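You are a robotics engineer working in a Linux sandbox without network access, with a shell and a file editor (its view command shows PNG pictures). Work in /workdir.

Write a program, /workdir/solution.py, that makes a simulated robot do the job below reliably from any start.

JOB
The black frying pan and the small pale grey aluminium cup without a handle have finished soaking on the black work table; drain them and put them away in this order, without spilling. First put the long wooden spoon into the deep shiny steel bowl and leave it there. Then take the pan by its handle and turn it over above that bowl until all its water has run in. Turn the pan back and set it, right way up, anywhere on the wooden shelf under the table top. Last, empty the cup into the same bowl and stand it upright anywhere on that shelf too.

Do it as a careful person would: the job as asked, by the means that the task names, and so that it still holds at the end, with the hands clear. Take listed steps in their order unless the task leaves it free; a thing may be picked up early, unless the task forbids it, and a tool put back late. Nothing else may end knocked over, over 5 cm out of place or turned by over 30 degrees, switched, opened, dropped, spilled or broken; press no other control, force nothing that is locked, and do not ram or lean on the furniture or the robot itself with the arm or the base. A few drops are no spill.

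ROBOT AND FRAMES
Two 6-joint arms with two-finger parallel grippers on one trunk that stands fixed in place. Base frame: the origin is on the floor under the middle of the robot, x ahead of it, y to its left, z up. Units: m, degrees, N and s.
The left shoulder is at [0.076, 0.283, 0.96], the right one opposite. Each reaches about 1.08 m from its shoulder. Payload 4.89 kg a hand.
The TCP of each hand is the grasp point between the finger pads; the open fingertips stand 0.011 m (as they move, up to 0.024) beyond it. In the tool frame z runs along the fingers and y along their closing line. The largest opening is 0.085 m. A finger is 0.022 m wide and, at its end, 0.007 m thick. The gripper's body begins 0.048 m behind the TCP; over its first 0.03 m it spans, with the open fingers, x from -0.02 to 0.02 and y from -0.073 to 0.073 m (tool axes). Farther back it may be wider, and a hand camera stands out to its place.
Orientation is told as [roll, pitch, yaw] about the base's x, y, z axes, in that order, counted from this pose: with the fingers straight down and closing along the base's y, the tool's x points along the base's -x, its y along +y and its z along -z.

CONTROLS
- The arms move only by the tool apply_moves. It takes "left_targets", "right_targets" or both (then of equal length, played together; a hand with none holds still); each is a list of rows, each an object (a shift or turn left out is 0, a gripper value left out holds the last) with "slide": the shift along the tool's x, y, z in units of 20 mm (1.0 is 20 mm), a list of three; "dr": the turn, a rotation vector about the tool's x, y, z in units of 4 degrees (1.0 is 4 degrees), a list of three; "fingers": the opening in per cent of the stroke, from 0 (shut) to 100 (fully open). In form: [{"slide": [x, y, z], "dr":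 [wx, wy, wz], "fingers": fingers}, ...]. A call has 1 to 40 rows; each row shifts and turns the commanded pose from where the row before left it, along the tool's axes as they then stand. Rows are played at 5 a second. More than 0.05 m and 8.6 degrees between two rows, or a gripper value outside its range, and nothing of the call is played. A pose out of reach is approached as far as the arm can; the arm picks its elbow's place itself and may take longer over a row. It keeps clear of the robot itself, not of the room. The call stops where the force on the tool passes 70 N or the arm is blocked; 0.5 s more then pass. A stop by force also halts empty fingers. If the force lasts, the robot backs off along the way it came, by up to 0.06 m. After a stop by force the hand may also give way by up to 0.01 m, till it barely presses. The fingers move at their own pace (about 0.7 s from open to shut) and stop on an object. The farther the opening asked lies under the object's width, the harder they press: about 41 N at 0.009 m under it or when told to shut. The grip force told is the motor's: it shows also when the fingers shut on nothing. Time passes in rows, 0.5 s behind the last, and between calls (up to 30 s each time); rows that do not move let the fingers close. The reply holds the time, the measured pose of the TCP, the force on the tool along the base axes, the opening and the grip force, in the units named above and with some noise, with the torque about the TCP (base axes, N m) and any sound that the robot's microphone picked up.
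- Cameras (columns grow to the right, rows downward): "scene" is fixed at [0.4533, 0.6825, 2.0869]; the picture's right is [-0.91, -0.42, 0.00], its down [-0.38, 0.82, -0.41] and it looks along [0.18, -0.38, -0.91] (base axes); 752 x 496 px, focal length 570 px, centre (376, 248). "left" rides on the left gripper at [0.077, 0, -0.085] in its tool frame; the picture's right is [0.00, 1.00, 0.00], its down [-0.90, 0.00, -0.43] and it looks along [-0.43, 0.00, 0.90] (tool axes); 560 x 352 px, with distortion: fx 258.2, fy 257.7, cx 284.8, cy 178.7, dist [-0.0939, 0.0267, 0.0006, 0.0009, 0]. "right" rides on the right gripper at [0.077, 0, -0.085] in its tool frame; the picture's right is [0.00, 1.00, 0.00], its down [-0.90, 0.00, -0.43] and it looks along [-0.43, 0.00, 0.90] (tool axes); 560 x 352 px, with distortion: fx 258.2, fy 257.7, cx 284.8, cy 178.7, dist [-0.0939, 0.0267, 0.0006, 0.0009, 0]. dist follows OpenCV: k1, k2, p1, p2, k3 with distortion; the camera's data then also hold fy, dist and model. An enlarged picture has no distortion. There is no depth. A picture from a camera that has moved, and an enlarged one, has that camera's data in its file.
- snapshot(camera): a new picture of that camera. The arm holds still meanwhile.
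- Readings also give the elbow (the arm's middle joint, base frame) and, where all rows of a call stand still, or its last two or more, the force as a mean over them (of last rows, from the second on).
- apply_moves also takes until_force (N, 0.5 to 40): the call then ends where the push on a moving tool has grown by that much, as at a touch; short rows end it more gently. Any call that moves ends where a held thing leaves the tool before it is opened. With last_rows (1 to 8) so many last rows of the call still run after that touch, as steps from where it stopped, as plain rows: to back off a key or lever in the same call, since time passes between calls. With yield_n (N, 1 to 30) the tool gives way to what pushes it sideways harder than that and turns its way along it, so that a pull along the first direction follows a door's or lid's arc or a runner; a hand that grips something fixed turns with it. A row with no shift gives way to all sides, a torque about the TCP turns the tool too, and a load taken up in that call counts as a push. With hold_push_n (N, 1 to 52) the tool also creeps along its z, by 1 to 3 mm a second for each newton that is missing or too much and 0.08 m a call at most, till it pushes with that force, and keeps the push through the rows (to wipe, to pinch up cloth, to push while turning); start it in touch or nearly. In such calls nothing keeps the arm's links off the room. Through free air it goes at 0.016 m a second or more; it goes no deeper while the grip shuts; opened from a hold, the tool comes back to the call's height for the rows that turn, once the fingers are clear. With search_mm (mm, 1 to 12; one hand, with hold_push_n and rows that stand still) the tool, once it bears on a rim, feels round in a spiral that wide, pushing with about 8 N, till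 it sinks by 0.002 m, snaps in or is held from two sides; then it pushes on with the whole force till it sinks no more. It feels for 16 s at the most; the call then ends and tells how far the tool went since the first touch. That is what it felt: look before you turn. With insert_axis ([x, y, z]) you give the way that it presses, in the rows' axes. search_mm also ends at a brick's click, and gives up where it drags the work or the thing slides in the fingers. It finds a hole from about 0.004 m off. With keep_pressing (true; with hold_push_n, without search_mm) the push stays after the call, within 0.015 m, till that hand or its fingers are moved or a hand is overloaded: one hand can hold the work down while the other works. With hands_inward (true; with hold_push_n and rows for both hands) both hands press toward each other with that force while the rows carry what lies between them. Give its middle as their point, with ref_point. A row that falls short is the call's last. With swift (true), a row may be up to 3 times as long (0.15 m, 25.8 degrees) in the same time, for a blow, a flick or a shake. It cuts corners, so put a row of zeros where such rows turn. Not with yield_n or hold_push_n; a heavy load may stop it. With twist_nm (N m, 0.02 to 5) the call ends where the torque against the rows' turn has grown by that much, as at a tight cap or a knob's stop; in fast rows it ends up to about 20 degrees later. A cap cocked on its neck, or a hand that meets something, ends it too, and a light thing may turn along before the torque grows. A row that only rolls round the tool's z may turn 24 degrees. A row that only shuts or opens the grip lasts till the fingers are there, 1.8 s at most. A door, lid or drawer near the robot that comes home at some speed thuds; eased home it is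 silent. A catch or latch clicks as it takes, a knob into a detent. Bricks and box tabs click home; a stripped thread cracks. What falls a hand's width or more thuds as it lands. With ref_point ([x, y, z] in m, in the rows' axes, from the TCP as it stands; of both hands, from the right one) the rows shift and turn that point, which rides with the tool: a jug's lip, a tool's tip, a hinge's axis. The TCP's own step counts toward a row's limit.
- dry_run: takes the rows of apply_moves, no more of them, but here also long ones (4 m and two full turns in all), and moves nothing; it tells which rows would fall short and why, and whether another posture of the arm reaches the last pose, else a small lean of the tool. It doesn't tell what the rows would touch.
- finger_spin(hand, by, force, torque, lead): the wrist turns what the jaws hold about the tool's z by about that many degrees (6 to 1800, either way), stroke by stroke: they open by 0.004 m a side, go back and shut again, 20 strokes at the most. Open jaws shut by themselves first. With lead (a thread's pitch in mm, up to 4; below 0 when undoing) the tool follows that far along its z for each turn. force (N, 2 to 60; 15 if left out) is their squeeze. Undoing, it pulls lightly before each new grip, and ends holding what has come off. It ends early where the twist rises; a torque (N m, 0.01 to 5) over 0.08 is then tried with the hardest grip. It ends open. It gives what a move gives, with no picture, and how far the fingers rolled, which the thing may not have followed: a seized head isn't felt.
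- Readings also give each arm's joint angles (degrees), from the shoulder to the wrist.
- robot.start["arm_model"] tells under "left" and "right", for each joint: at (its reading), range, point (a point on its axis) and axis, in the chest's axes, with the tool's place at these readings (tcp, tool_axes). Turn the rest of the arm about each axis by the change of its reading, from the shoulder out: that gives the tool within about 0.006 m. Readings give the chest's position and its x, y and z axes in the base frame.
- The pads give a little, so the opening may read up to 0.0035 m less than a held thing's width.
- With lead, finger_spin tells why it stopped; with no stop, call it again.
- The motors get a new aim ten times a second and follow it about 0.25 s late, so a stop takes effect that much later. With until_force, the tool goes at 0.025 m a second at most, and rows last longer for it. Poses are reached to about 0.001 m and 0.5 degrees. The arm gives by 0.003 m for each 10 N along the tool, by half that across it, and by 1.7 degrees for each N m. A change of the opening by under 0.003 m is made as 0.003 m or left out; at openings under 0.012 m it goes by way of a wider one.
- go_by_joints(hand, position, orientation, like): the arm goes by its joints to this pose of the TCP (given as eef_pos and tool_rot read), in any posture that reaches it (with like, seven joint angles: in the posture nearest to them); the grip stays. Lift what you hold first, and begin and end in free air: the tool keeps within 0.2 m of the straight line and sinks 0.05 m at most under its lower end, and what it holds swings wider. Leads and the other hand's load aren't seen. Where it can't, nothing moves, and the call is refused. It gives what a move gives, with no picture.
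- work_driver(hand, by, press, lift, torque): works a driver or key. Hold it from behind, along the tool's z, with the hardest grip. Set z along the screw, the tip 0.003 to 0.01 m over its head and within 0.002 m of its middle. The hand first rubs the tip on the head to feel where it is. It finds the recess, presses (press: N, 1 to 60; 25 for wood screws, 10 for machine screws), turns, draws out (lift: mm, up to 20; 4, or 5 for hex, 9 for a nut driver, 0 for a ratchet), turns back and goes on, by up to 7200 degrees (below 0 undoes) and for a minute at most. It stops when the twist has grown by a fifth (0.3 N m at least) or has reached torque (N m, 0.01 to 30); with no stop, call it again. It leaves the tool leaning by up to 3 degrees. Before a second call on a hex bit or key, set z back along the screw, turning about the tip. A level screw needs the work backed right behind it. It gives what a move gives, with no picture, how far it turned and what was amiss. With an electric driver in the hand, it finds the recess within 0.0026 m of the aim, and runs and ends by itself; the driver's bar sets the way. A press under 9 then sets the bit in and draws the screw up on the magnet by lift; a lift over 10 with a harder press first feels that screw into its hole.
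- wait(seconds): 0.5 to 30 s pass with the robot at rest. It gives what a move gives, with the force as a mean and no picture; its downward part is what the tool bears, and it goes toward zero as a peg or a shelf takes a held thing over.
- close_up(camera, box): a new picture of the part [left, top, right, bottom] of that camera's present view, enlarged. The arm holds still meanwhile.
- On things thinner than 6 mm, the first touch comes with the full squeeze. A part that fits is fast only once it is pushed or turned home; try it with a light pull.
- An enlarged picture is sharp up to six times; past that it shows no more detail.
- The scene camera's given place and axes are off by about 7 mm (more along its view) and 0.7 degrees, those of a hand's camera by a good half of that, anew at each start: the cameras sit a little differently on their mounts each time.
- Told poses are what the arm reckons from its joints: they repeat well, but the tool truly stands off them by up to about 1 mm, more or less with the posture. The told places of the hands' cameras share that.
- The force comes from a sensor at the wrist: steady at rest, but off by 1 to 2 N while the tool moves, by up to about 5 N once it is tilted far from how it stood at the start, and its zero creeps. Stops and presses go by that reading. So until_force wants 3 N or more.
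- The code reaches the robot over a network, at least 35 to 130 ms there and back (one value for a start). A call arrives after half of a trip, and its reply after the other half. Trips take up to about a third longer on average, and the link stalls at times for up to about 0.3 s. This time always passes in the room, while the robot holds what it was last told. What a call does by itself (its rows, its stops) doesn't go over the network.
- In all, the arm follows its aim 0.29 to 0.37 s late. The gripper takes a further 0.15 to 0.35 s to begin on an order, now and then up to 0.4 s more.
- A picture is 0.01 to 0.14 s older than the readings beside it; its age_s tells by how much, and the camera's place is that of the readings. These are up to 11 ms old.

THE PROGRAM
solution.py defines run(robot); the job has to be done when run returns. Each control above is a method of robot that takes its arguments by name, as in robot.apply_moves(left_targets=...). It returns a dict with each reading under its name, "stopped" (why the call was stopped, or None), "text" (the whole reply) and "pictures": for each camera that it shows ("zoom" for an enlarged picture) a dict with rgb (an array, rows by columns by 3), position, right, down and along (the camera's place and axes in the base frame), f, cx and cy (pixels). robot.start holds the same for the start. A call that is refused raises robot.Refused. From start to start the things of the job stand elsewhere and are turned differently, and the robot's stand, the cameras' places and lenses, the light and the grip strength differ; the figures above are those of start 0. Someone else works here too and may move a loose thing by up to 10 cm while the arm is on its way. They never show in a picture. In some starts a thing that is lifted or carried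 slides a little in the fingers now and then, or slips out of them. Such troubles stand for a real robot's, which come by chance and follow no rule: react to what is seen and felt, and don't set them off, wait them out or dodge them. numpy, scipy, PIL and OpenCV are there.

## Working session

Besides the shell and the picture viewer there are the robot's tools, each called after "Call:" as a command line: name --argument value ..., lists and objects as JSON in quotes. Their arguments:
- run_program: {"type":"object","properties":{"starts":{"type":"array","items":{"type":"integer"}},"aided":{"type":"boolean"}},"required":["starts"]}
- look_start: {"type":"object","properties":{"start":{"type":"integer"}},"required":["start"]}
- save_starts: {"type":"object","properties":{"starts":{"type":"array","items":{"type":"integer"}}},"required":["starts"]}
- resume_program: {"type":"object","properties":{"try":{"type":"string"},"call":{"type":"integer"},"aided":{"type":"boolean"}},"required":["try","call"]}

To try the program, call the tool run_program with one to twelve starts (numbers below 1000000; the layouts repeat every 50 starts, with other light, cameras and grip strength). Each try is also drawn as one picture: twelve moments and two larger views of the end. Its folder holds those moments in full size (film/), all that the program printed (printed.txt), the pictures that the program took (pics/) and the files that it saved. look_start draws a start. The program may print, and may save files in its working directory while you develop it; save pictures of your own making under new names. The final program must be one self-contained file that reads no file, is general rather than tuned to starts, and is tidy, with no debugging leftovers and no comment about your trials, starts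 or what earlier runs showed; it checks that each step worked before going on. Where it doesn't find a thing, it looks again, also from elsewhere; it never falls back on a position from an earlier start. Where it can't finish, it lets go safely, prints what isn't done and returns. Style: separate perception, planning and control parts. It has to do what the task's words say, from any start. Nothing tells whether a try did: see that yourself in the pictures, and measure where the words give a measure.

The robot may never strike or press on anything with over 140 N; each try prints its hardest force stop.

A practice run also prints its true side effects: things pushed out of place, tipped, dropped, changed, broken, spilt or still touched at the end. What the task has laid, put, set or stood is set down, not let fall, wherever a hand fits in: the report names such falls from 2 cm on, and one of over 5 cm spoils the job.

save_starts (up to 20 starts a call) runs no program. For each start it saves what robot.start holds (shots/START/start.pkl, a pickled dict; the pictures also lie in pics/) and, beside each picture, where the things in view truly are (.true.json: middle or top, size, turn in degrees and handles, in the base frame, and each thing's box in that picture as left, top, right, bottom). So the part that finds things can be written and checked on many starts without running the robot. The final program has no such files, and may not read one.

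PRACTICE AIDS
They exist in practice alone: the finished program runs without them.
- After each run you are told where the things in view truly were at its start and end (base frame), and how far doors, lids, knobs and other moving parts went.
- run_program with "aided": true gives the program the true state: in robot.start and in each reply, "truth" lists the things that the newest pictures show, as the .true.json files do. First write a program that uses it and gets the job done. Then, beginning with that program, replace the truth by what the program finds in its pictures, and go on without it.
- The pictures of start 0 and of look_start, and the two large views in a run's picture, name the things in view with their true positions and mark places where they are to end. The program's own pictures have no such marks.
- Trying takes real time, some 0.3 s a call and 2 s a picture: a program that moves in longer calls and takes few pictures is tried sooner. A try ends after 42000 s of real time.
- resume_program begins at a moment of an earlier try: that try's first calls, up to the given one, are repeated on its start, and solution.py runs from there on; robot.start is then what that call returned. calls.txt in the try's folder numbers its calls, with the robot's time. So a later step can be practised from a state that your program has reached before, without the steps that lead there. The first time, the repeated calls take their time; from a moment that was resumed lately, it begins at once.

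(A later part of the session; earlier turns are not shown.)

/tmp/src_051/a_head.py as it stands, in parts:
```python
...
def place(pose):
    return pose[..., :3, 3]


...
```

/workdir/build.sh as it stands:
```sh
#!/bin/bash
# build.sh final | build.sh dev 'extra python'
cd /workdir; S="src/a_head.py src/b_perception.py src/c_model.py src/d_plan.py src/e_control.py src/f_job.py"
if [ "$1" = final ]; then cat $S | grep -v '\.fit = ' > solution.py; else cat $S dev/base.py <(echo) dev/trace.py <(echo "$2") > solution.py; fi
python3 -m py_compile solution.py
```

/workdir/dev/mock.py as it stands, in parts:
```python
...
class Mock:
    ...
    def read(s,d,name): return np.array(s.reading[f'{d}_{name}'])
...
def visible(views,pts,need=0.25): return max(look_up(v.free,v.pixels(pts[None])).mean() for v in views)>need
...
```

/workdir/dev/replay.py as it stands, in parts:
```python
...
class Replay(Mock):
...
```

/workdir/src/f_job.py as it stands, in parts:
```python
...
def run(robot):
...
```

```bash
cd /workdir && cat src/e_control.py src/f_job.py | head -c 29000
```

```text
# ================================================================================================
# Control
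# ================================================================================================
@dataclass(frozen=True)
class Pace:
    """Top speed (m/s), top rate of turn (degrees/s) and the time taken to reach them."""
    speed: float
    turning: float
    ramp: float


BRISK = Pace(0.22, 38, 0.5)
CAREFUL = Pace(0.07, 20, 0.6)
CARRYING = Pace(0.2, 30, 0.9)
TWO_HANDED = Pace(0.1, 16, 1.2)
STEADY = Pace(0.08, 12, 2.0)
SLIDING = Pace(0.015, 5, 1.6)
CREEPING = Pace(0.012, 4, 1.2)
ROWS_PER_SECOND, ROWS_PER_CALL = 5, 40


def timed(motion, pace):
    """Cut a motion into runs of poses, one for each call, that start and end gently."""
    fractions = np.linspace(0, 1, 200)
    sizes = [np.linalg.norm(part, axis=1) / top for path in motion.values()
             for part, top in zip(steps(path(fractions)), (pace.speed, pace.turning))]
    clock = np.r_[0, np.cumsum(np.max(sizes, axis=0) + 1e-6)]
    calls = int(np.ceil(clock[-1] / (ROWS_PER_CALL / ROWS_PER_SECOND - pace.ramp)))
    share = clock[-1] / calls
    ramp = min(pace.ramp, np.sqrt(share * pace.ramp))
    count = min(ROWS_PER_CALL, int(np.ceil((max(share, ramp) + ramp) * ROWS_PER_SECOND)))
    time = (np.arange(count) + 0.5) / ROWS_PER_SECOND
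    progress = np.cumsum(np.sin(np.pi / 2 * np.minimum(1, np.minimum(time, time[::-1]) / ramp)) ** 2)
    runs = [np.interp((call + progress / progress[-1]) * share, clock, fractions) for call in range(calls)]
    return [{side: path(run) for side, path in motion.items()} for run in runs]


def targets(paths, opening=None):
    """The rows that take each hand from the first of its poses through the others."""
    fingers = {} if opening is None else {'fingers': 100 * opening / STROKE}
    return {f'{side}_targets': [{'slide': (slide / 0.02).tolist(), 'dr': (rotation / 4).tolist(), **fingers}
                                for slide, rotation in zip(*steps(path))] for side, path in paths.items()}


class Control:
    """Both arms with their grippers. Aims are the poses that the hands were last told."""

    def __init__(self, robot):
        self.robot, self.reading = robot, robot.start
        self.aims = {side: self.pose(side) for side in BOTH}
        self.loaded, self.way_back = (), []

    def read(self, side, name):
        return np.array(self.reading[f'{side}_{name}'])

    def pose(self, side):
        pose = shift(*self.read(side, 'eef_pos'))
        pose[:3, :3] = Rotation.from_euler('xyz', self.read(side, 'tool_rot'), degrees=True).as_matrix()
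        return pose @ FINGERS_DOWN

    def paths(self, moves):
        """The poses with the start of their rows put first. A loaded arm sags, so its rows start from its aim."""
        return {side: np.concatenate([[self.aims[side] if side in self.loaded else self.pose(side)], poses])
                for side, poses in moves.items()}

    def reaches(self, moves):
        return 'fall short' not in self.robot.dry_run(**targets(self.paths(moves)))['text']

    def play(self, moves, opening=None, **options):
        """One row for each pose; tells whether all were played without a stop."""
        paths = self.paths(moves)
        sags = {side: inverse(self.pose(side)) @ path[0] for side, path in paths.items()}
        self.reading = self.robot.apply_moves(**targets(paths, opening), **options)
        stopped, short = self.reading['stopped'], 'out of reach' in self.reading['text']
        for side, poses in moves.items():
            self.aims[side] = self.pose(side) @ sags[side] if stopped or short else poses[-1]
        if set(moves) == set(self.loaded):
            played = np.argmin(sum(np.abs(path - self.aims[side]).sum((1, 2)) for side, path in paths.items()))
            self.way_back.append({side: path[:played][::-1] for side, path in paths.items()})
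        if short:
            raise Trouble('an arm cannot follow its way')
        return not stopped

    def play_all(self, moves, opening=None):
        for first in range(0, max(map(len, moves.values())), ROWS_PER_CALL):
            if not self.play({side: poses[first:first + ROWS_PER_CALL] for side, poses in moves.items()}, opening):
                raise Trouble(self.reading['stopped'])
        for side in moves:
            distance, angle = difference(self.aims[side], self.pose(side))
            if distance > 0.025 or angle > 7:
                self.aims[side] = self.pose(side)
                raise Trouble(f'the {side} arm fell short of its goal')

    def follow(self, motion, pace, opening=None):
        for moves in timed(motion, pace):
            self.play_all(moves, opening)

    def go(self, goals, pace, opening=None):
        self.follow({side: straight(self.aims[side], goal) for side, goal in goals.items()}, pace, opening)

    def go_by_joints(self, side, goal, joints):
        angles = Rotation.from_matrix((goal @ FINGERS_DOWN)[:3, :3]).as_euler('xyz', degrees=True)
        self.reading = self.robot.go_by_joints(hand=side, position=place(goal).tolist(),
                                               orientation=angles.tolist(), like=np.insert(joints, 2, 0).tolist())
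        self.aims[side] = self.pose(side)
        if self.reading['stopped']:
            raise Trouble(self.reading['stopped'])

    def flipped(self, side):
        return bool(self.read(side, 'joint angles')[5] < 0)

    def feel_towards(self, goals, force):
        """Go slowly until the push has grown by this force; tells whether it did."""
        count = int(max(difference(self.aims[side], goal)[0] for side, goal in goals.items()) / 0.004) + 2
        moves = {side: sampled(straight(self.aims[side], goal), count)[1:] for side, goal in goals.items()}
        return not self.play(moves, until_force=force)

    def lower_to_touch(self, depth, force):
        return self.feel_towards({side: moved(self.aims[side], -depth * Z) for side in self.loaded}, force)

    def go_back(self):
        """Take what is held back along the way that it came."""
        for moves in self.way_back[::-1]:
            self.play_all(moves)

    def set_opening(self, sides, opening):
        rows = [{'fingers': 100 * opening / STROKE}]
        self.reading = self.robot.apply_moves(**{f'{side}_targets': rows for side in sides})

    def grip(self, sides):
        """Shut the jaws, one hand after the other."""
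        self.loaded, self.way_back = sides, []
        for side in sides:
            self.set_opening([side], 0.0)

    def release(self, opening):
        sides, self.loaded = self.loaded, ()
        self.set_opening(sides, opening)

    def holds(self, side, widths):
        return widths[0] < self.read(side, 'opening') < widths[1] and self.read(side, 'grasp_force') > 5

    def weight(self):
        """The downward force on the loaded hands."""
        return -sum(self.read(side, 'wrist_force')[2] for side in self.loaded)

    def wait(self, seconds):
        self.reading = self.robot.wait(seconds=seconds)


class Cameras:
    """Takes pictures, and makes up for how each camera sits off its told place and tints what it sees."""

    def __init__(self, robot, control):
        self.robot, self.control = robot, control
        self.errors, self.casts = {}, {}
        self.whole_scene = View(robot.start['pictures'][SCENE])

    def hand(self, side):
        picture = self.robot.snapshot(camera=side)['pictures'][side]
        opening = self.control.read(side, 'opening')
        if side not in self.errors:
            self.errors[side] = mount_error(HandView(picture, np.eye(4), opening))
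            self.casts[side] = colour_cast(picture['rgb'])
        return HandView(picture, self.errors[side], opening, self.casts[side])

    def scene(self, target):
        """The scene camera's enlarged picture round a place, or None where that is out of its sight."""
        size = np.array(self.whole_scene.rgb.shape[1::-1])
        middle = self.whole_scene.pixels(target)
        if not (np.all(middle > 0) and np.all(middle < size)):
            return None
        half = np.minimum(self.whole_scene.scale(target) * np.array([0.45, 0.3]), size / 2)
        middle = np.clip(middle, half, size - half)
        box = np.r_[middle - half, middle + half].round().astype(int).tolist()
        return View(self.robot.close_up(camera=SCENE, box=box)['pictures']['zoom'], self.errors[SCENE])

    def view(self, camera, target):
        return self.scene(target) if camera == SCENE else self.hand(camera)


# ================================================================================================
# The job
# ================================================================================================
# The range of openings that each hand reads while it has a proper hold.
SPOON_HOLD, CUP_HOLD, WALL_HOLD = {LEFT: (0.006, 0.018)}, {LEFT: (0.05, 0.083)}, {LEFT: (-0.005, 0.01)}
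PINCH_HOLD, PAN_HOLD = {LEFT: (0.017, 0.04)}, {RIGHT: (0.012, 0.04), LEFT: (0.012, 0.04)}
# How wide the jaws come at a thing and leave it.
WALL_OPENING, HANDLE_OPENING, WIDE_OPENING = 0.03, 0.046, 0.055
TRIES, NEAR = 4, 0.45


class Job:
    """The steps of the job. A step that meets trouble lets go, and is begun again with a new look."""

    def __init__(self, robot):
        self.robot, self.control = robot, Control(robot)
        self.cameras = Cameras(robot, self.control)
        self.planner = Planner(robot.start, self.control.aims)
        self.room, self.aims = self.planner.room, self.control.aims
        self.places, self.scene_places, self.spoon_heading = {}, {}, None
        self.load, self.hold, self.grips, self.engaged = None, {}, {}, {}
        self.drained, self.unladen = set(), 0.0

    def attempt(self, step):
        for _ in range(TRIES):
            try:
                step()
                return True
            except (Trouble, self.robot.Refused) as trouble:
                print(f'Trouble: {trouble}')
                self.recover()
        return False

    def recover(self):
        """Put back what is still held, and take the hands clear."""
        for action in (self.put_back, self.let_go):
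            try:
                action()
            except (Trouble, self.robot.Refused) as trouble:
                print(f'Trouble: {trouble}')

    def put_back(self):
        if self.control.loaded and any(self.control.holds(side, widths) for side, widths in self.hold.items()):
            try:
                self.control.go_back()
            finally:
                self.control.lower_to_touch(0.01, 3)

    # --- Looking ---------------------------------------------------------------------------------
    def note(self, thing, pose):
        self.places[thing] = pose
        if thing is not SPOON:
            self.room.add_vessel(thing, pose)
        if thing is BOWL and self.spoon_heading is not None:
            self.room.add_spoon(spoon_in_bowl(pose, self.spoon_heading, SPOON_REST))

    def on_table(self, vessel):
        return place(self.places[vessel])[2] > TABLE_TOP

    def view(self, camera, target):
        """A new picture, less what the arms and a carried vessel cover."""
        view = self.cameras.view(camera, target)
        if view is not None:
            for side in set(BOTH) - {camera}:
                view.hide_spheres(*self.room.arm_spheres(side), target)
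            if self.load in (PAN, CUP):
                view.hide(carry_points(self.held(), body(self.load)))
        return view

    def sees(self, vessel, *cameras):
        """Whether one of these cameras shows the vessel. A distant look only corrects its place where it has moved."""
        known = self.places[vessel]
        standing_about = {thing: pose for thing, pose in self.places.items() if thing is not self.load}
        for camera in cameras:
            view = self.view(camera, place(known))
            pose = view and find_vessel([view], vessel, known, standing_about)
            if pose is None:
                continue
            earlier = [known]
            if camera == SCENE:
                earlier.append(self.scene_places.get(vessel, known))
                self.scene_places[vessel] = pose
            near = np.linalg.norm(view.eye - place(pose)) < NEAR
            if near or all(displacement(vessel, before, pose) > MOVED for before in earlier):
                self.note(vessel, pose)
            return True
        return False

    def has_moved(self, vessel, *cameras):
        known = self.places[vessel]
        return self.sees(vessel, *cameras) and displacement(vessel, known, self.places[vessel]) > MOVED

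    def confirm(self, vessel, camera):
        known = self.places[vessel]
        if not self.sees(vessel, camera) or displacement(vessel, known, self.places[vessel]) > MOVED:
            raise Trouble(f'the {vessel.name} is not where it was')

    def looks(self, side, target, distance, dips=(75, 55)):
        """Take a hand's camera to one viewpoint after the other."""
        for pose in islice(self.planner.viewpoints(side, target, distance, dips), 3):
            self.fly(side, pose, STROKE)
            yield

    def find(self, vessel, side, distance=0.36, dips=(75, 55)):
        middle = place(self.places[vessel] @ shift(0.05 if vessel is PAN else 0.0))
        if not any(self.sees(vessel, side) for _ in self.looks(side, middle, distance, dips)):
            raise Trouble(f'the {vessel.name} is not to be seen')

    def watch_bowl(self):
        """Post the right hand where it sees the bowl."""
        self.fly(RIGHT, self.planner.lookout(self.places[BOWL]), STROKE)
        if not self.sees(BOWL, RIGHT, SCENE):
            self.find(BOWL, RIGHT)
            self.fly(RIGHT, self.planner.lookout(self.places[BOWL]))

    # --- Handling --------------------------------------------------------------------------------
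    def fly(self, side, goal, opening=None, ignore=()):
        if max(np.divide(difference(self.aims[side], goal), (0.002, 1))) > 1:
            self.control.follow(self.planner.transit(side, goal, ignore=ignore), BRISK, opening)

    def set_wrist(self, flipped):
        """Change the left arm's posture, high up before the table."""
        arm = self.planner.arms[LEFT]
        poses = {False: shift(self.planner.edge - 0.07, 0.45, 1.3) @ FINGERS_DOWN,
                 True: shift(self.planner.edge - 0.02, 0.4, 1.25) @ turn(Z, -15) @ CUP_GRIP}
        arm.flipped = self.control.flipped(LEFT)
        if arm.flipped != flipped:
            self.fly(LEFT, poses[arm.flipped])
            arm.flipped = flipped
            self.control.go_by_joints(LEFT, poses[flipped], arm.joints(poses[flipped][None])[0])
            if self.control.flipped(LEFT) != flipped:
                raise Trouble('the left wrist did not turn over')

    def take(self, thing, pose, grips, hold, opening):
        """Feel the last stretch towards the thing at this pose, and grip it."""
        self.engaged = {side: opening for side in grips}
        if self.control.feel_towards({side: pose @ grip for side, grip in grips.items()}, 6):
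            raise Trouble('a hand met something on its way')
        if hold is PAN_HOLD:
            self.control.set_opening(BOTH, 0.034)
        self.load, self.hold, self.grips = thing, hold, dict(grips)
        self.control.grip(tuple(hold))
        self.unladen = self.control.weight()
        self.check_hold()

    def check_hold(self):
        for side, widths in self.hold.items():
            if not self.control.holds(side, widths):
                raise Trouble(f'the {side} hand has no proper hold')

    def held(self):
        """The pose of what is held."""
        return self.aims[LEFT] @ inverse(self.grips[LEFT])

    def carry(self, path, pace):
        self.control.follow(holding(path, self.grips), pace)
        self.check_hold()

    def carry_to(self, goal, pace):
        self.carry(straight(self.held(), goal), pace)

    def let_go(self, distance=STAND_OFF):
        """Open, keep in mind where the thing was left or lost, and back off."""
        engaged, load, self.engaged, self.load = self.engaged, self.load, {}, None
        if load is not None:
            self.note(load, self.held() if load is SPOON else standing(load, self.held()))
            self.control.release(max(engaged.values()))
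        if engaged:
            self.control.go({side: self.aims[side] @ shift(z=-distance) for side in engaged}, CAREFUL)

    def within_reach(self, pour):
        """The pour, with its tilt cut where the robot would not go that far."""
        for tilt in np.arange(pour.tilt, 99, -6):
            poses = pour.poses(self.places[BOWL], np.linspace(0, tilt + 3, 36))
            if self.control.reaches({side: poses @ grip for side, grip in self.grips.items()}):
                return replace(pour, tilt=tilt)
        raise Trouble(f'the {self.load.name} cannot be turned over here')

    def pour(self, pour, pace_back):
        """Turn the held vessel over, let it run dry and turn it back."""
        pour, bowl, steps_so_far = self.within_reach(pour), self.places[BOWL], len(self.control.way_back)
        poses = pour.poses(bowl, pour.tilts(ROWS_PER_SECOND))
        self.control.play_all({side: poses @ grip for side, grip in self.grips.items()})
        self.check_hold()
        self.control.wait(1.5)
        self.drained.add(self.load)
        self.carry(lambda fractions: pour.poses(bowl, pour.tilt * (1 - fractions)), pace_back)
        del self.control.way_back[steps_so_far:]

    def feel_down(self, depth, force):
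        if not self.control.lower_to_touch(depth, force):
            raise Trouble(f'the {self.load.name} found nothing to stand on')

    def set_cup_down(self):
        self.carry_to(moved(standing(CUP, self.held()), 0.02 * Z), CAREFUL)
        self.feel_down(0.05, 3)
        self.let_go(0.1)

    def set_pan_down(self):
        """The pan may touch with its nose first, so the hands sink on till they no longer bear it."""
        self.feel_down(OVER_SPOT + 0.03, 5)
        for _ in range(24):
            if self.control.weight() - self.unladen < 4:
                self.engaged = dict.fromkeys(BOTH, WIDE_OPENING)
                return self.let_go()
            self.carry_to(moved(self.held(), -0.0025 * Z), CREEPING)
        raise Trouble('the shelf does not take the pan over')

    # --- Steps -----------------------------------------------------------------------------------
    def survey(self):
        """Find the table's edge, the vessels and the spoon, looking down with both hands."""
        for number, (x, ys) in enumerate(((0.55, (0.5, -0.03)), (0.5, (0.7, -0.15)), (0.55, (0.25, -0.3)))):
            self.control.go({side: shift(x, y, 1.3) @ FINGERS_DOWN for side, y in zip(BOTH, ys)}, BRISK, STROKE)
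            views = [self.cameras.hand(side) for side in BOTH]
            self.planner.edge = self.planner.edge or find_table_edge(views[0])
            if self.planner.edge is None:
                continue
            middle, reach = (self.planner.edge + 0.14, np.mean(ys)), (0.135, 0.75)
            for vessel in (PAN, BOWL, CUP):
                if vessel not in self.places:
                    pose = find_vessel(views, vessel, shift(*middle, TABLE_TOP + vessel.height), self.places, reach)
                    if pose is not None:
                        self.note(vessel, pose)
            spoon = find_lying_spoon(views, middle, reach, self.places[PAN]) if PAN in self.places else None
            if spoon is not None:
                self.note(SPOON, spoon)
            if len(self.places) == 4:
                self.cameras.errors[SCENE] = aim_error(self.cameras.whole_scene, self.places)
                return self.room.add_table(self.planner.edge)
        raise Trouble('not all things are to be seen')

    def survey_shelf(self):
        """Find the free part of the shelf, looking under the table's edge."""
        self.watch_bowl()
        for aside in (0.1, -0.1, 0.25):
            eye = shift(self.planner.edge - 0.14, place(self.places[PAN])[1] + aside, TABLE_TOP - 0.01)
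            self.fly(LEFT, eye @ turn(Y, -20) @ FINGERS_DOWN)
            self.planner.shelf = find_shelf(self.cameras.hand(LEFT), self.planner.edge)
            if self.planner.shelf is not None:
                return self.room.add_shelf(self.planner.shelf)
        raise Trouble('the shelf is not to be seen')

    def find_spoon(self):
        """The views that show the spoon lying about; none where it is in the bowl."""
        middle = place(self.places[SPOON] @ shift(SPOON_LENGTH / 2)) * (1, 1, 0) + (TABLE_TOP + PAN.height) * Z
        for _ in self.looks(LEFT, middle, 0.4):
            views = [self.cameras.hand(LEFT)]
            if self.sees_spoon_in_bowl(views):
                return []
            spoon = find_lying_spoon(views, middle, 0.3, self.places[PAN])
            if spoon is not None:
                self.note(SPOON, spoon)
                return views
        raise Trouble('the spoon is not to be seen')

    def sees_spoon_in_bowl(self, views):
        bowl = self.places[BOWL]
        spoon = find_spoon_in_bowl([*views, self.view(RIGHT, place(bowl))], bowl, self.places[PAN])
        if spoon is not None:
            self.spoon_heading = heading(spoon)
            self.note(BOWL, bowl)
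        return spoon is not None

    def put_spoon_into_bowl(self):
        self.set_wrist(False)
        self.sees(BOWL, RIGHT, SCENE)
        views = self.find_spoon()
        if views:
            self.lower_spoon_into_bowl(self.pick_spoon(views))
            self.let_go(0.1)
            if not self.sees_spoon_in_bowl([self.cameras.hand(LEFT)]) and self.find_spoon():
                raise Trouble('the spoon is not in the bowl')

    def pick_spoon(self, views):
        """Come down on the spoon, looking again on the way, and lift it. Tells which way it is to lean in the bowl."""
        spoon = self.places[SPOON]
        self.planner.choose_pan_grips(self.places)
        grip, angle = self.planner.spoon_place(spoon, spoon_grips(spoon), self.places)
        self.fly(LEFT, spoon @ grip @ shift(z=-SPOON_RISE), HANDLE_OPENING, ('low things',))
        for stand_off in (0.05, None):
            views.append(self.cameras.hand(LEFT))
            seen = fit_spoon(views[-1:], spoon[None])
            if seen is None or difference(seen @ grip, spoon @ grip)[0] > 2 * MOVED:
                raise Trouble('the spoon is not where it was')
            agreed = fit_spoon(views, seen[None])
            spoon = seen if agreed is None else agreed
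            if stand_off:
                self.engaged = {LEFT: HANDLE_OPENING}
                self.control.go({LEFT: spoon @ grip @ shift(z=-stand_off)}, CAREFUL)
        self.take(SPOON, spoon, {LEFT: grip}, SPOON_HOLD, HANDLE_OPENING)
        self.carry_to(moved(spoon, SPOON_RISE * Z), CARRYING)
        return angle

    def lower_spoon_into_bowl(self, angle):
        for _ in range(TRIES):
            goal = spoon_in_bowl(self.places[BOWL], angle, SPOON_LEAN)
            load = carry_points(inverse(self.grips[LEFT]), np.outer(np.linspace(0, SPOON_LENGTH, 8), X))
            self.control.follow(self.planner.transit(LEFT, moved(goal, SPOON_RISE * Z) @ self.grips[LEFT], load), CARRYING)
            self.check_hold()
            if not self.has_moved(BOWL, RIGHT, SCENE):
                self.carry_to(moved(goal, 0.03 * Z), CAREFUL)
                self.control.lower_to_touch(0.045, 3)
                if not self.has_moved(BOWL, RIGHT, SCENE):
                    return self.check_hold()
                self.carry_to(moved(goal, SPOON_RISE * Z), CAREFUL)
            _, angle = self.planner.spoon_place(self.places[SPOON], [self.grips[LEFT]], self.places)
        raise Trouble('the bowl does not stay in its place')

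    def turn_pan(self):
        """Slide the pan round on the table till both hands have room at its handle."""
        self.set_wrist(False)
        self.watch_bowl()
        for needed in np.linspace(0.011, TIGHT, TRIES):
            self.find(PAN, LEFT)
            for vessel in (BOWL, CUP):
                self.sees(vessel, RIGHT, SCENE)
            self.planner.choose_pan_grips(self.places)
            if least(self.planner.lifting_margins(self.places[PAN])) > needed:
                return
            grip, _ = self.planner.pan_slide(self.places)
            self.fly(LEFT, self.places[PAN] @ grip @ shift(z=-OVER_HANDLE), WIDE_OPENING, ('low things',))
            self.confirm(PAN, LEFT)
            self.control.go({LEFT: self.places[PAN] @ grip @ shift(z=-0.05)}, CAREFUL)
            self.take(PAN, self.places[PAN], {LEFT: grip}, PINCH_HOLD, WIDE_OPENING)
            self.carry(self.planner.pan_slide(self.places)[1], SLIDING)
            self.let_go(0.1)
        raise Trouble('the pan does not come within reach of both hands')

    def lift_pan(self):
        """Grip the handle with both hands and raise the pan. Gives a function that makes up for the arms' give."""
        pan, grips = self.places[PAN], self.planner.pan_grips
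        self.set_wrist(True)
        for side, grip in grips.items():
            self.fly(side, pan @ grip @ shift(z=-STAND_OFF), HANDLE_OPENING)
        if self.has_moved(PAN, SCENE):
            raise Trouble('the pan is not where it was')
        self.take(PAN, pan, grips, PAN_HOLD, HANDLE_OPENING)
        gripped = {side: self.control.pose(side) for side in BOTH}

        def level_up():
            now = pan_in_hands(pan, gripped, {side: self.control.pose(side) for side in BOTH})
            self.grips = {side: inverse(now) @ self.aims[side] for side in BOTH}
        pivot = shift(*handle_point(0.175))
        self.carry_to(moved(pan, 0.025 * Z) @ pivot @ turn(Y, 2.5) @ inverse(pivot), CREEPING)
        if self.control.weight() - self.unladen < 3:
            raise Trouble('the pan has not come up')
        level_up()
        self.carry_to(moved(pan, 0.035 * Z), CREEPING)
        return level_up

    def drain_pan(self, level_up):
        self.sees(BOWL, SCENE)
        for _ in range(TRIES):
            pour = self.planner.pan_pour(self.grips, self.places[BOWL])
            start = pour.poses(self.places[BOWL], [0])[0]
            self.carry(self.planner.pan_to_bowl(self.grips, self.held(), moved(start, OVER_SPOON * Z)), STEADY)
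            if not self.has_moved(BOWL, SCENE, RIGHT):
                level_up()
                self.carry_to(start, STEADY)
                if not self.has_moved(BOWL, SCENE):
                    self.pour(pour, TWO_HANDED)
                    level_up()
                    return self.carry_to(moved(start, 0.04 * Z), CAREFUL)
        raise Trouble('the bowl does not stay in its place')

    def carry_pan_to_shelf(self):
        """Should the handle's end slip from the right hand, the left one carries the empty pan on."""
        route = self.planner.pan_to_shelf(self.grips, self.held())
        try:
            self.carry(route, TWO_HANDED)
        except Trouble:
            if self.control.holds(RIGHT, PAN_HOLD[RIGHT]):
                raise
            self.hold = {LEFT: PAN_HOLD[LEFT]}
            self.check_hold()
            self.control.set_opening([RIGHT], WIDE_OPENING)
            self.carry(rest_of(route, self.held()), STEADY)

    def drain_and_shelve_pan(self):
        if self.on_table(PAN):
            self.turn_pan()
            level_up = self.lift_pan()
            if PAN not in self.drained:
                self.drain_pan(level_up)
            self.carry_pan_to_shelf()
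            self.set_pan_down()
        try:
            self.find(PAN, RIGHT, 0.5, (35, 45, 25))
        except Trouble as trouble:
            print(f'The shelf has taken the pan over, but {trouble}')

    def fetch_cup(self):
        """Take the cup by its wall and stand it where the hand can come at it from the side."""
        self.set_wrist(False)
        self.find(CUP, LEFT)
        grip, spot = self.planner.cup_fetch(self.places[CUP], self.places[BOWL])
        self.fly(LEFT, self.places[CUP] @ grip @ shift(z=-0.11), WALL_OPENING, ('low things',))
        self.confirm(CUP, LEFT)
        self.control.go({LEFT: self.places[CUP] @ grip @ shift(z=-0.04)}, CAREFUL)
        self.take(CUP, self.places[CUP], {LEFT: grip}, WALL_HOLD, WALL_OPENING)
        self.carry(self.planner.cup_route(self.grips, self.held(), moved(spot, OVER_SPOT * Z)), STEADY)
        self.set_cup_down()
        self.confirm(CUP, LEFT)

    def lift_cup(self):
        self.watch_bowl()
        if not self.sees(CUP, SCENE, RIGHT):
            self.find(CUP, RIGHT)
            self.watch_bowl()
        if self.planner.cup_approach(self.places[CUP])[1] < 0.012:
            self.fetch_cup()
        self.set_wrist(True)
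        facing = turn(Z, self.planner.cup_approach(self.places[CUP])[0])

        def cup():
            return shift(*place(self.places[CUP])) @ facing
        self.fly(LEFT, moved(cup() @ CUP_GRIP @ shift(z=-0.11), 0.06 * Z), STROKE)
        self.confirm(CUP, LEFT)
        self.engaged = {LEFT: STROKE}
        sel
```

```bash
cd /workdir && cat src/e_control.py src/f_job.py | tail -c +29001
```

```text
f.control.go({LEFT: cup() @ CUP_GRIP @ shift(z=-0.06)}, CAREFUL)
        self.confirm(CUP, LEFT)
        self.take(CUP, cup(), {LEFT: CUP_GRIP}, CUP_HOLD, STROKE)
        self.carry_to(moved(cup(), 0.03 * Z), STEADY)

    def look_at_cup_in_hand(self):
        grip = cup_grip_now(self.cameras.hand(LEFT), self.aims[LEFT], CUP_GRIP)
        if grip is not None:
            self.grips[LEFT] = grip

    def drain_cup(self):
        self.look_at_cup_in_hand()
        for _ in range(TRIES):
            pour = self.planner.cup_pour(self.grips, self.held(), self.places[BOWL])
            start = pour.poses(self.places[BOWL], [0])[0]
            self.carry(self.planner.cup_route(self.grips, self.held(), start), STEADY)
            self.look_at_cup_in_hand()
            if not self.has_moved(BOWL, RIGHT, SCENE):
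                self.carry_to(start, STEADY)
                return self.pour(pour, CARRYING)
        raise Trouble('the bowl does not stay in its place')

    def drain_and_shelve_cup(self):
        if self.on_table(CUP):
            self.lift_cup()
            if CUP not in self.drained:
                self.drain_cup()
            self.carry(self.planner.cup_to_shelf(self.grips, self.held()), CARRYING)
            self.look_at_cup_in_hand()
            self.set_cup_down()
        if not self.sees(CUP, LEFT):
            self.find(CUP, LEFT, 0.35, (30, 40))


def run(robot):
    job = Job(robot)
    steps_in_order = (('find the things', job.survey), ('find the shelf', job.survey_shelf),
                      ('put the spoon into the bowl', job.put_spoon_into_bowl),
                      ('drain the pan and set it on the shelf', job.drain_and_shelve_pan),
                      ('empty the cup and stand it on the shelf', job.drain_and_shelve_cup))
    for number, (_, step) in enumerate(steps_in_order):
        if not job.attempt(step):
            print('Not done: ' + '; '.join(name for name, _ in steps_in_order[number:]))
            return
    print('Done: the spoon is in the bowl, and the pan and the cup stand drained on the shelf.')
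```

```bash
cd /workdir && cat dev/stress.py && cat dev/replay.py | head -80 && cat /tmp/m.sh
```

```text
"""Replays runs through the real perception with degraded pictures."""
import sys; a=sys.argv[1:]; __name__='x'
exec(open('/workdir/dev/mock.py').read().split('def visible(views')[0])
exec('from PIL import Image'+open('/workdir/dev/replay.py').read().split('from PIL import Image')[1].split('def pairs')[0])
_pic=pic; rng=np.random.default_rng(0)
KINDS={'same':lambda x:x,'dark':lambda x:x*0.62+rng.normal(0,2,x.shape),'bright':lambda x:x*1.4,'blur':lambda x:cv2.GaussianBlur(x,(0,0),0.9),
 'grain':lambda x:x+rng.normal(0,4,x.shape),'warm':lambda x:x*[1.12,1,0.88],'cool':lambda x:x*[0.88,1,1.12],'green':lambda x:x*[0.95,1.08,0.95]}
def pic(p):
    j=_pic(p); j['rgb']=np.clip(KINDS[KIND](j['rgb'].astype(float)),0,255).astype(np.uint8); return j
LOG=[]
_fv=find_vessel
def find_vessel(views,V,guess,*k):
    r=_fv(views,V,guess,*k); LOG.append((V.name+('H' if isinstance(views[0],HandView) else 'S')+('low' if place(guess)[2]<0.8 else ''),find_vessel.fit,r)); return r
_fs=fit_spoon; _cg=cup_grip_now; _sb=find_spoon_in_bowl
def find_spoon_in_bowl(*k):
    r=_sb(*k)
    if r is not None: LOG.append(('inbowl',match(k[0],SPOON,r[None])[0],r))
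    return r
def cup_grip_now(*k):
    r=_cg(*k); LOG.append(('inhand',cup_grip_now.fit[0],None)); return r
_print=print; said=[]
def print(*k): said.append(' '.join(map(str,k))[:40])
for r_ in a[1:]:
    ref=None
    for KIND in ['same']+a[0].split(','):
        M=Replay(r_); LOG.clear(); said.clear()
        try: run(M)
        except (AssertionError,IndexError) as e: said.append(f'DIVERGED {len(LOG)} {LOG[-1][0]}')
        ref=ref or list(LOG); low={}
        for n,f,r in LOG: low[n]=min(low.get(n,9),f)
        dev=max([(np.linalg.norm(place(x[2])-place(y[2])),x[0]) for x,y in zip(LOG,ref) if x[2] is not None and y[2] is not None and x[0]==y[0]])
        _print(r_[-4:],KIND.ljust(6),' '.join(f'{n}{f*100:.0f}' for n,f in low.items()),f'dev{dev[0]*1000:.0f}{dev[1]}',[s[:4] if s[:4]=='Done' else s for s in said],flush=True)
"""Replays a run's pictures through the real perception with the kinematic mock: gives the plans of that run."""
import sys; a=sys.argv[1:]; __name__='x'
exec(open('/workdir/dev/mock.py').read().split('def visible(views')[0])
from PIL import Image
def pic(path):
    j=json.load(open(path[:-4]+'.json')); j={k:(np.array(v) if isinstance(v,list) else v) for k,v in j.items()}
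    j['rgb']=np.array(Image.open(path).convert('RGB')); return j
class Stop(BaseException): pass
class Replay(Mock):
    def __init__(s,run):
        k=int(run.split('start')[-1]); super().__init__(k%50,'n'); s.files=[f for f in sorted(glob.glob(run+'/pics/*.png')) if '/000_' not in f]
        s.start=dict(s.start); s.start['pictures']={c:pic(f'{run}/pics/000_{c}.png') for c in('scene','left','right')}
    def next(s,name):
        f=s.files.pop(0); assert name in f,(name,f); s.n+=1; return {'pictures':{name:pic(f)}}
    def snapshot(s,camera): return s.next(camera)
    def close_up(s,camera,box): return s.next('zoom')
def pairs(P,moves):
    L={}; J={}
    for d in BOTH:
        J[d]=P.arms[d].joints(moves[d]); L[d]=P.arms[d].links(J[d],moves[d])
    R={(x,y):sphere_gap(L[LEFT][x],L[RIGHT][y]) for x in L[LEFT] for y in L[RIGHT]}
    for k,v in R.items():
        if v.min()<0.08 and k!=('hand','hand'): print('  L',k[0],'R',k[1],(v*1000).round().astype(int))
    for k,v in P.room.margins(moves).items():
        if v.min()<0.06 and k[1] in('joints','itself','stand'): print('  ',k,(v*1000).round().astype(int))
    return J
_f=Planner.pan_to_shelf
def f(s,grips,start):
    r=_f(s,grips,start); runs=timed(holding(r,grips),CARRYING); print([len(x[LEFT]) for x in runs],'edge',s.edge,s.shelf.front,s.shelf.right)
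    moves={d:np.concatenate([x[d] for x in runs])[1::2] for d in BOTH}; J=pairs(s,moves)
    if len(a)==1: print(np.c_[[corner(p@inverse(grips[LEFT]),240) for p in moves[LEFT]]*np.array([1000,1000,1000,1,1,1]),J[LEFT],J[RIGHT]].round().astype(int))
    print('fastest joint/row',[np.abs(np.diff(J[d],axis=0)).max(0).round(0)/2 for d in BOTH])
    pickle.dump((s.edge,s.shelf.__dict__,runs,start),open('/tmp/route_%s.pkl'%r_.split('start')[-1],'wb'))
    raise Stop
Planner.pan_to_shelf=f
for r_ in a:
    print(r_); M=Replay(r_)
    try: run(M)
    except Stop: pass
cd /workdir; export OMP_NUM_THREADS=1 OPENBLAS_NUM_THREADS=1; python3 dev/mock.py "$@" 2>&1 | cut -c1-330
```

```bash
cd /workdir && cat > dev/sep.py <<'EOF'
import sys; a=sys.argv[1:]; __name__='x'
exec(open('/workdir/dev/mock.py').read().split('def visible(views')[0])
exec('from PIL import Image'+open('/workdir/dev/replay.py').read().split('from PIL import Image')[1].split('def pairs')[0])
LOG=[]
_fv=find_vessel; _sn=spots_near; EX=[None]
def spots_near(m,r):
    s=_sn(m,r)
    return s if EX[0] is None else s[np.linalg.norm(s-EX[0],axis=1)>0.035]
def find_vessel(views,V,guess,*k):
    r=_fv(views,V,guess,*k); t=find_vessel.fit; f=0
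    if r is not None and len(views)==1:
        EX[0]=place(r)[:2]; _fv(views,V,guess,*k); f=find_vessel.fit; EX[0]=None
    LOG.append((V.name+('H' if isinstance(views[0],HandView) else 'S')+('low' if place(guess)[2]<0.8 else ''),t,f)); return r
_print=print
def print(*k): pass
for r_ in a:
    M=Replay(r_); LOG.clear()
    try: run(M)
    except (AssertionError,IndexError) as e: _print('DIV')
    d={}
    for n,t,f in LOG: d.setdefault(n,[]).append(f'{t*100:.0f}/{f*100:.0f}')
    _print(r_[-4:],' | '.join(n+' '+' '.join(v) for n,v in d.items() if n[:3] in('cup','bow')),flush=True)
EOF
export OMP_NUM_THREADS=1 OPENBLAS_NUM_THREADS=1
R=($(ls -d runs/051_start* | grep -v 1373))
(timeout 560 python3 dev/sep.py ${R[@]:0:6} > /tmp/sep1.txt 2>&1 &  timeout 560 python3 dev/sep.py ${R[@]:6} > /tmp/sep2.txt 2>&1; wait); cat /tmp/sep1.txt /tmp/sep2.txt
```

```text
1000 bowlH 38/0 43/7 42/7 34/6 37/7 39/8 39/7 39/13 31/8 27/11 | cupH 49/0 54/9 54/8 54/9 50/31 | bowlS 42/7 39/7 41/7 | cupS 51/13 | cupHlow 42/11
1056 bowlH 35/0 45/10 45/8 39/5 39/6 41/7 40/5 38/5 35/7 28/11 | cupH 47/0 52/10 52/9 53/11 52/14 | bowlS 36/10 40/7 39/11 | cupS 44/13 | cupHlow 40/15
1107 bowlH 40/0 41/7 41/7 33/5 33/6 38/8 38/8 36/9 30/8 26/9 | cupH 47/0 51/13 48/13 54/13 52/14 | bowlS 48/5 39/9 36/15 | cupS 55/6 | cupHlow 38/12
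1161 bowlH 37/0 41/32 42/35 35/5 36/20 39/14 39/5 37/8 32/7 24/9 | cupH 43/0 52/10 51/11 50/12 43/30 | bowlS 49/8 49/7 42/7 | cupS 54/6 | cupHlow 41/13
1214 bowlH 45/0 47/9 47/10 40/5 40/19 42/7 42/7 36/4 38/7 31/13 | cupH 48/0 54/10 53/9 53/10 49/15 | bowlS 49/6 49/7 40/10 | cupS 53/8 | cupHlow 34/19
1267 bowlH 38/0 46/5 47/5 39/5 40/8 41/10 42/10 40/7 17/0 37/8 27/10 | cupH 47/0 42/11 42/11 41/11 52/21 41/18 | bowlS 47/6 12/0 34/14 | cupS -6/0 | cupHlow 39/14
1320 bowlH 40/0 40/7 41/7 34/8 39/7 37/7 37/8 39/9 32/8 25/13 | cupH 48/0 54/7 53/7 52/21 45/28 | bowlS 51/5 49/6 42/11 | cupS 54/8 | cupHlow 35/16
1428 bowlH 42/0 42/6 41/6 36/13 39/6 37/5 37/29 36/4 32/6 25/11 | cupH 46/0 27/0 27/0 50/18 36/19 | cupS 56/7 56/6 56/7 | bowlS 51/3 42/4 36/14 | cupHlow 27/0 35/12
1481 bowlH 39/0 43/8 43/8 37/6 37/8 36/13 36/11 37/12 29/10 27/10 | cupH 47/0 52/9 52/10 51/22 46/24 | bowlS 50/6 49/6 44/8 | cupS 55/10 | cupHlow 33/16
1538 bowlH 41/0 40/6 41/7 37/7 37/11 38/6 36/6 37/6 36/9 26/10 | cupH 49/0 50/13 50/13 54/11 47/30 | bowlS 44/8 43/8 40/8 | cupS 47/12 | cupHlow 44/13
1589 bowlH 33/0 41/7 41/7 34/6 34/5 37/4 37/4 35/4 29/3 28/8 | cupH 46/0 43/10 43/12 55/22 49/19 | bowlS 47/6 44/6 38/15 | cupS 53/7 | cupHlow 35/16
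```

```bash
cd /workdir && ./build.sh final && grep -n "\.fit\b" solution.py; awk 'length>130' solution.py | wc -l; python3 -m pyflakes solution.py 2>&1 | head; wc -l solution.py; rm -rf /tmp/src_052; cp -r src /tmp/src_052; (timeout 550 /tmp/m.sh n 0-20 > /tmp/ma.txt & timeout 550 /tmp/m.sh n 20-40 > /tmp/mb.txt; wait); cut -c1-150 /tmp/ma.txt /tmp/mb.txt
```

```text
0
python3.13: No module named pyflakes
1780 solution.py
5 G1 ok off0.1 b[0.718 0.118] c[ 0.615 -0.056] t285 cpu39  #11 noroom stand the pan on the shelf 0.006 right/joints 0.006@0/3
20 of 20
32 G1 ok off0.2 b[0.79  0.226] c[ 0.666 -0.018] t282 cpu41  #11 noroom stand the pan on the shelf -0.017 right/stand -0.017@0/3
33 G1 ok off0.1 b[0.77 0.2 ] c[0.624 0.227] t275 cpu37  #11 noroom stand the pan on the shelf 0.006 right/joints 0.006@0/3
20 of 20
```

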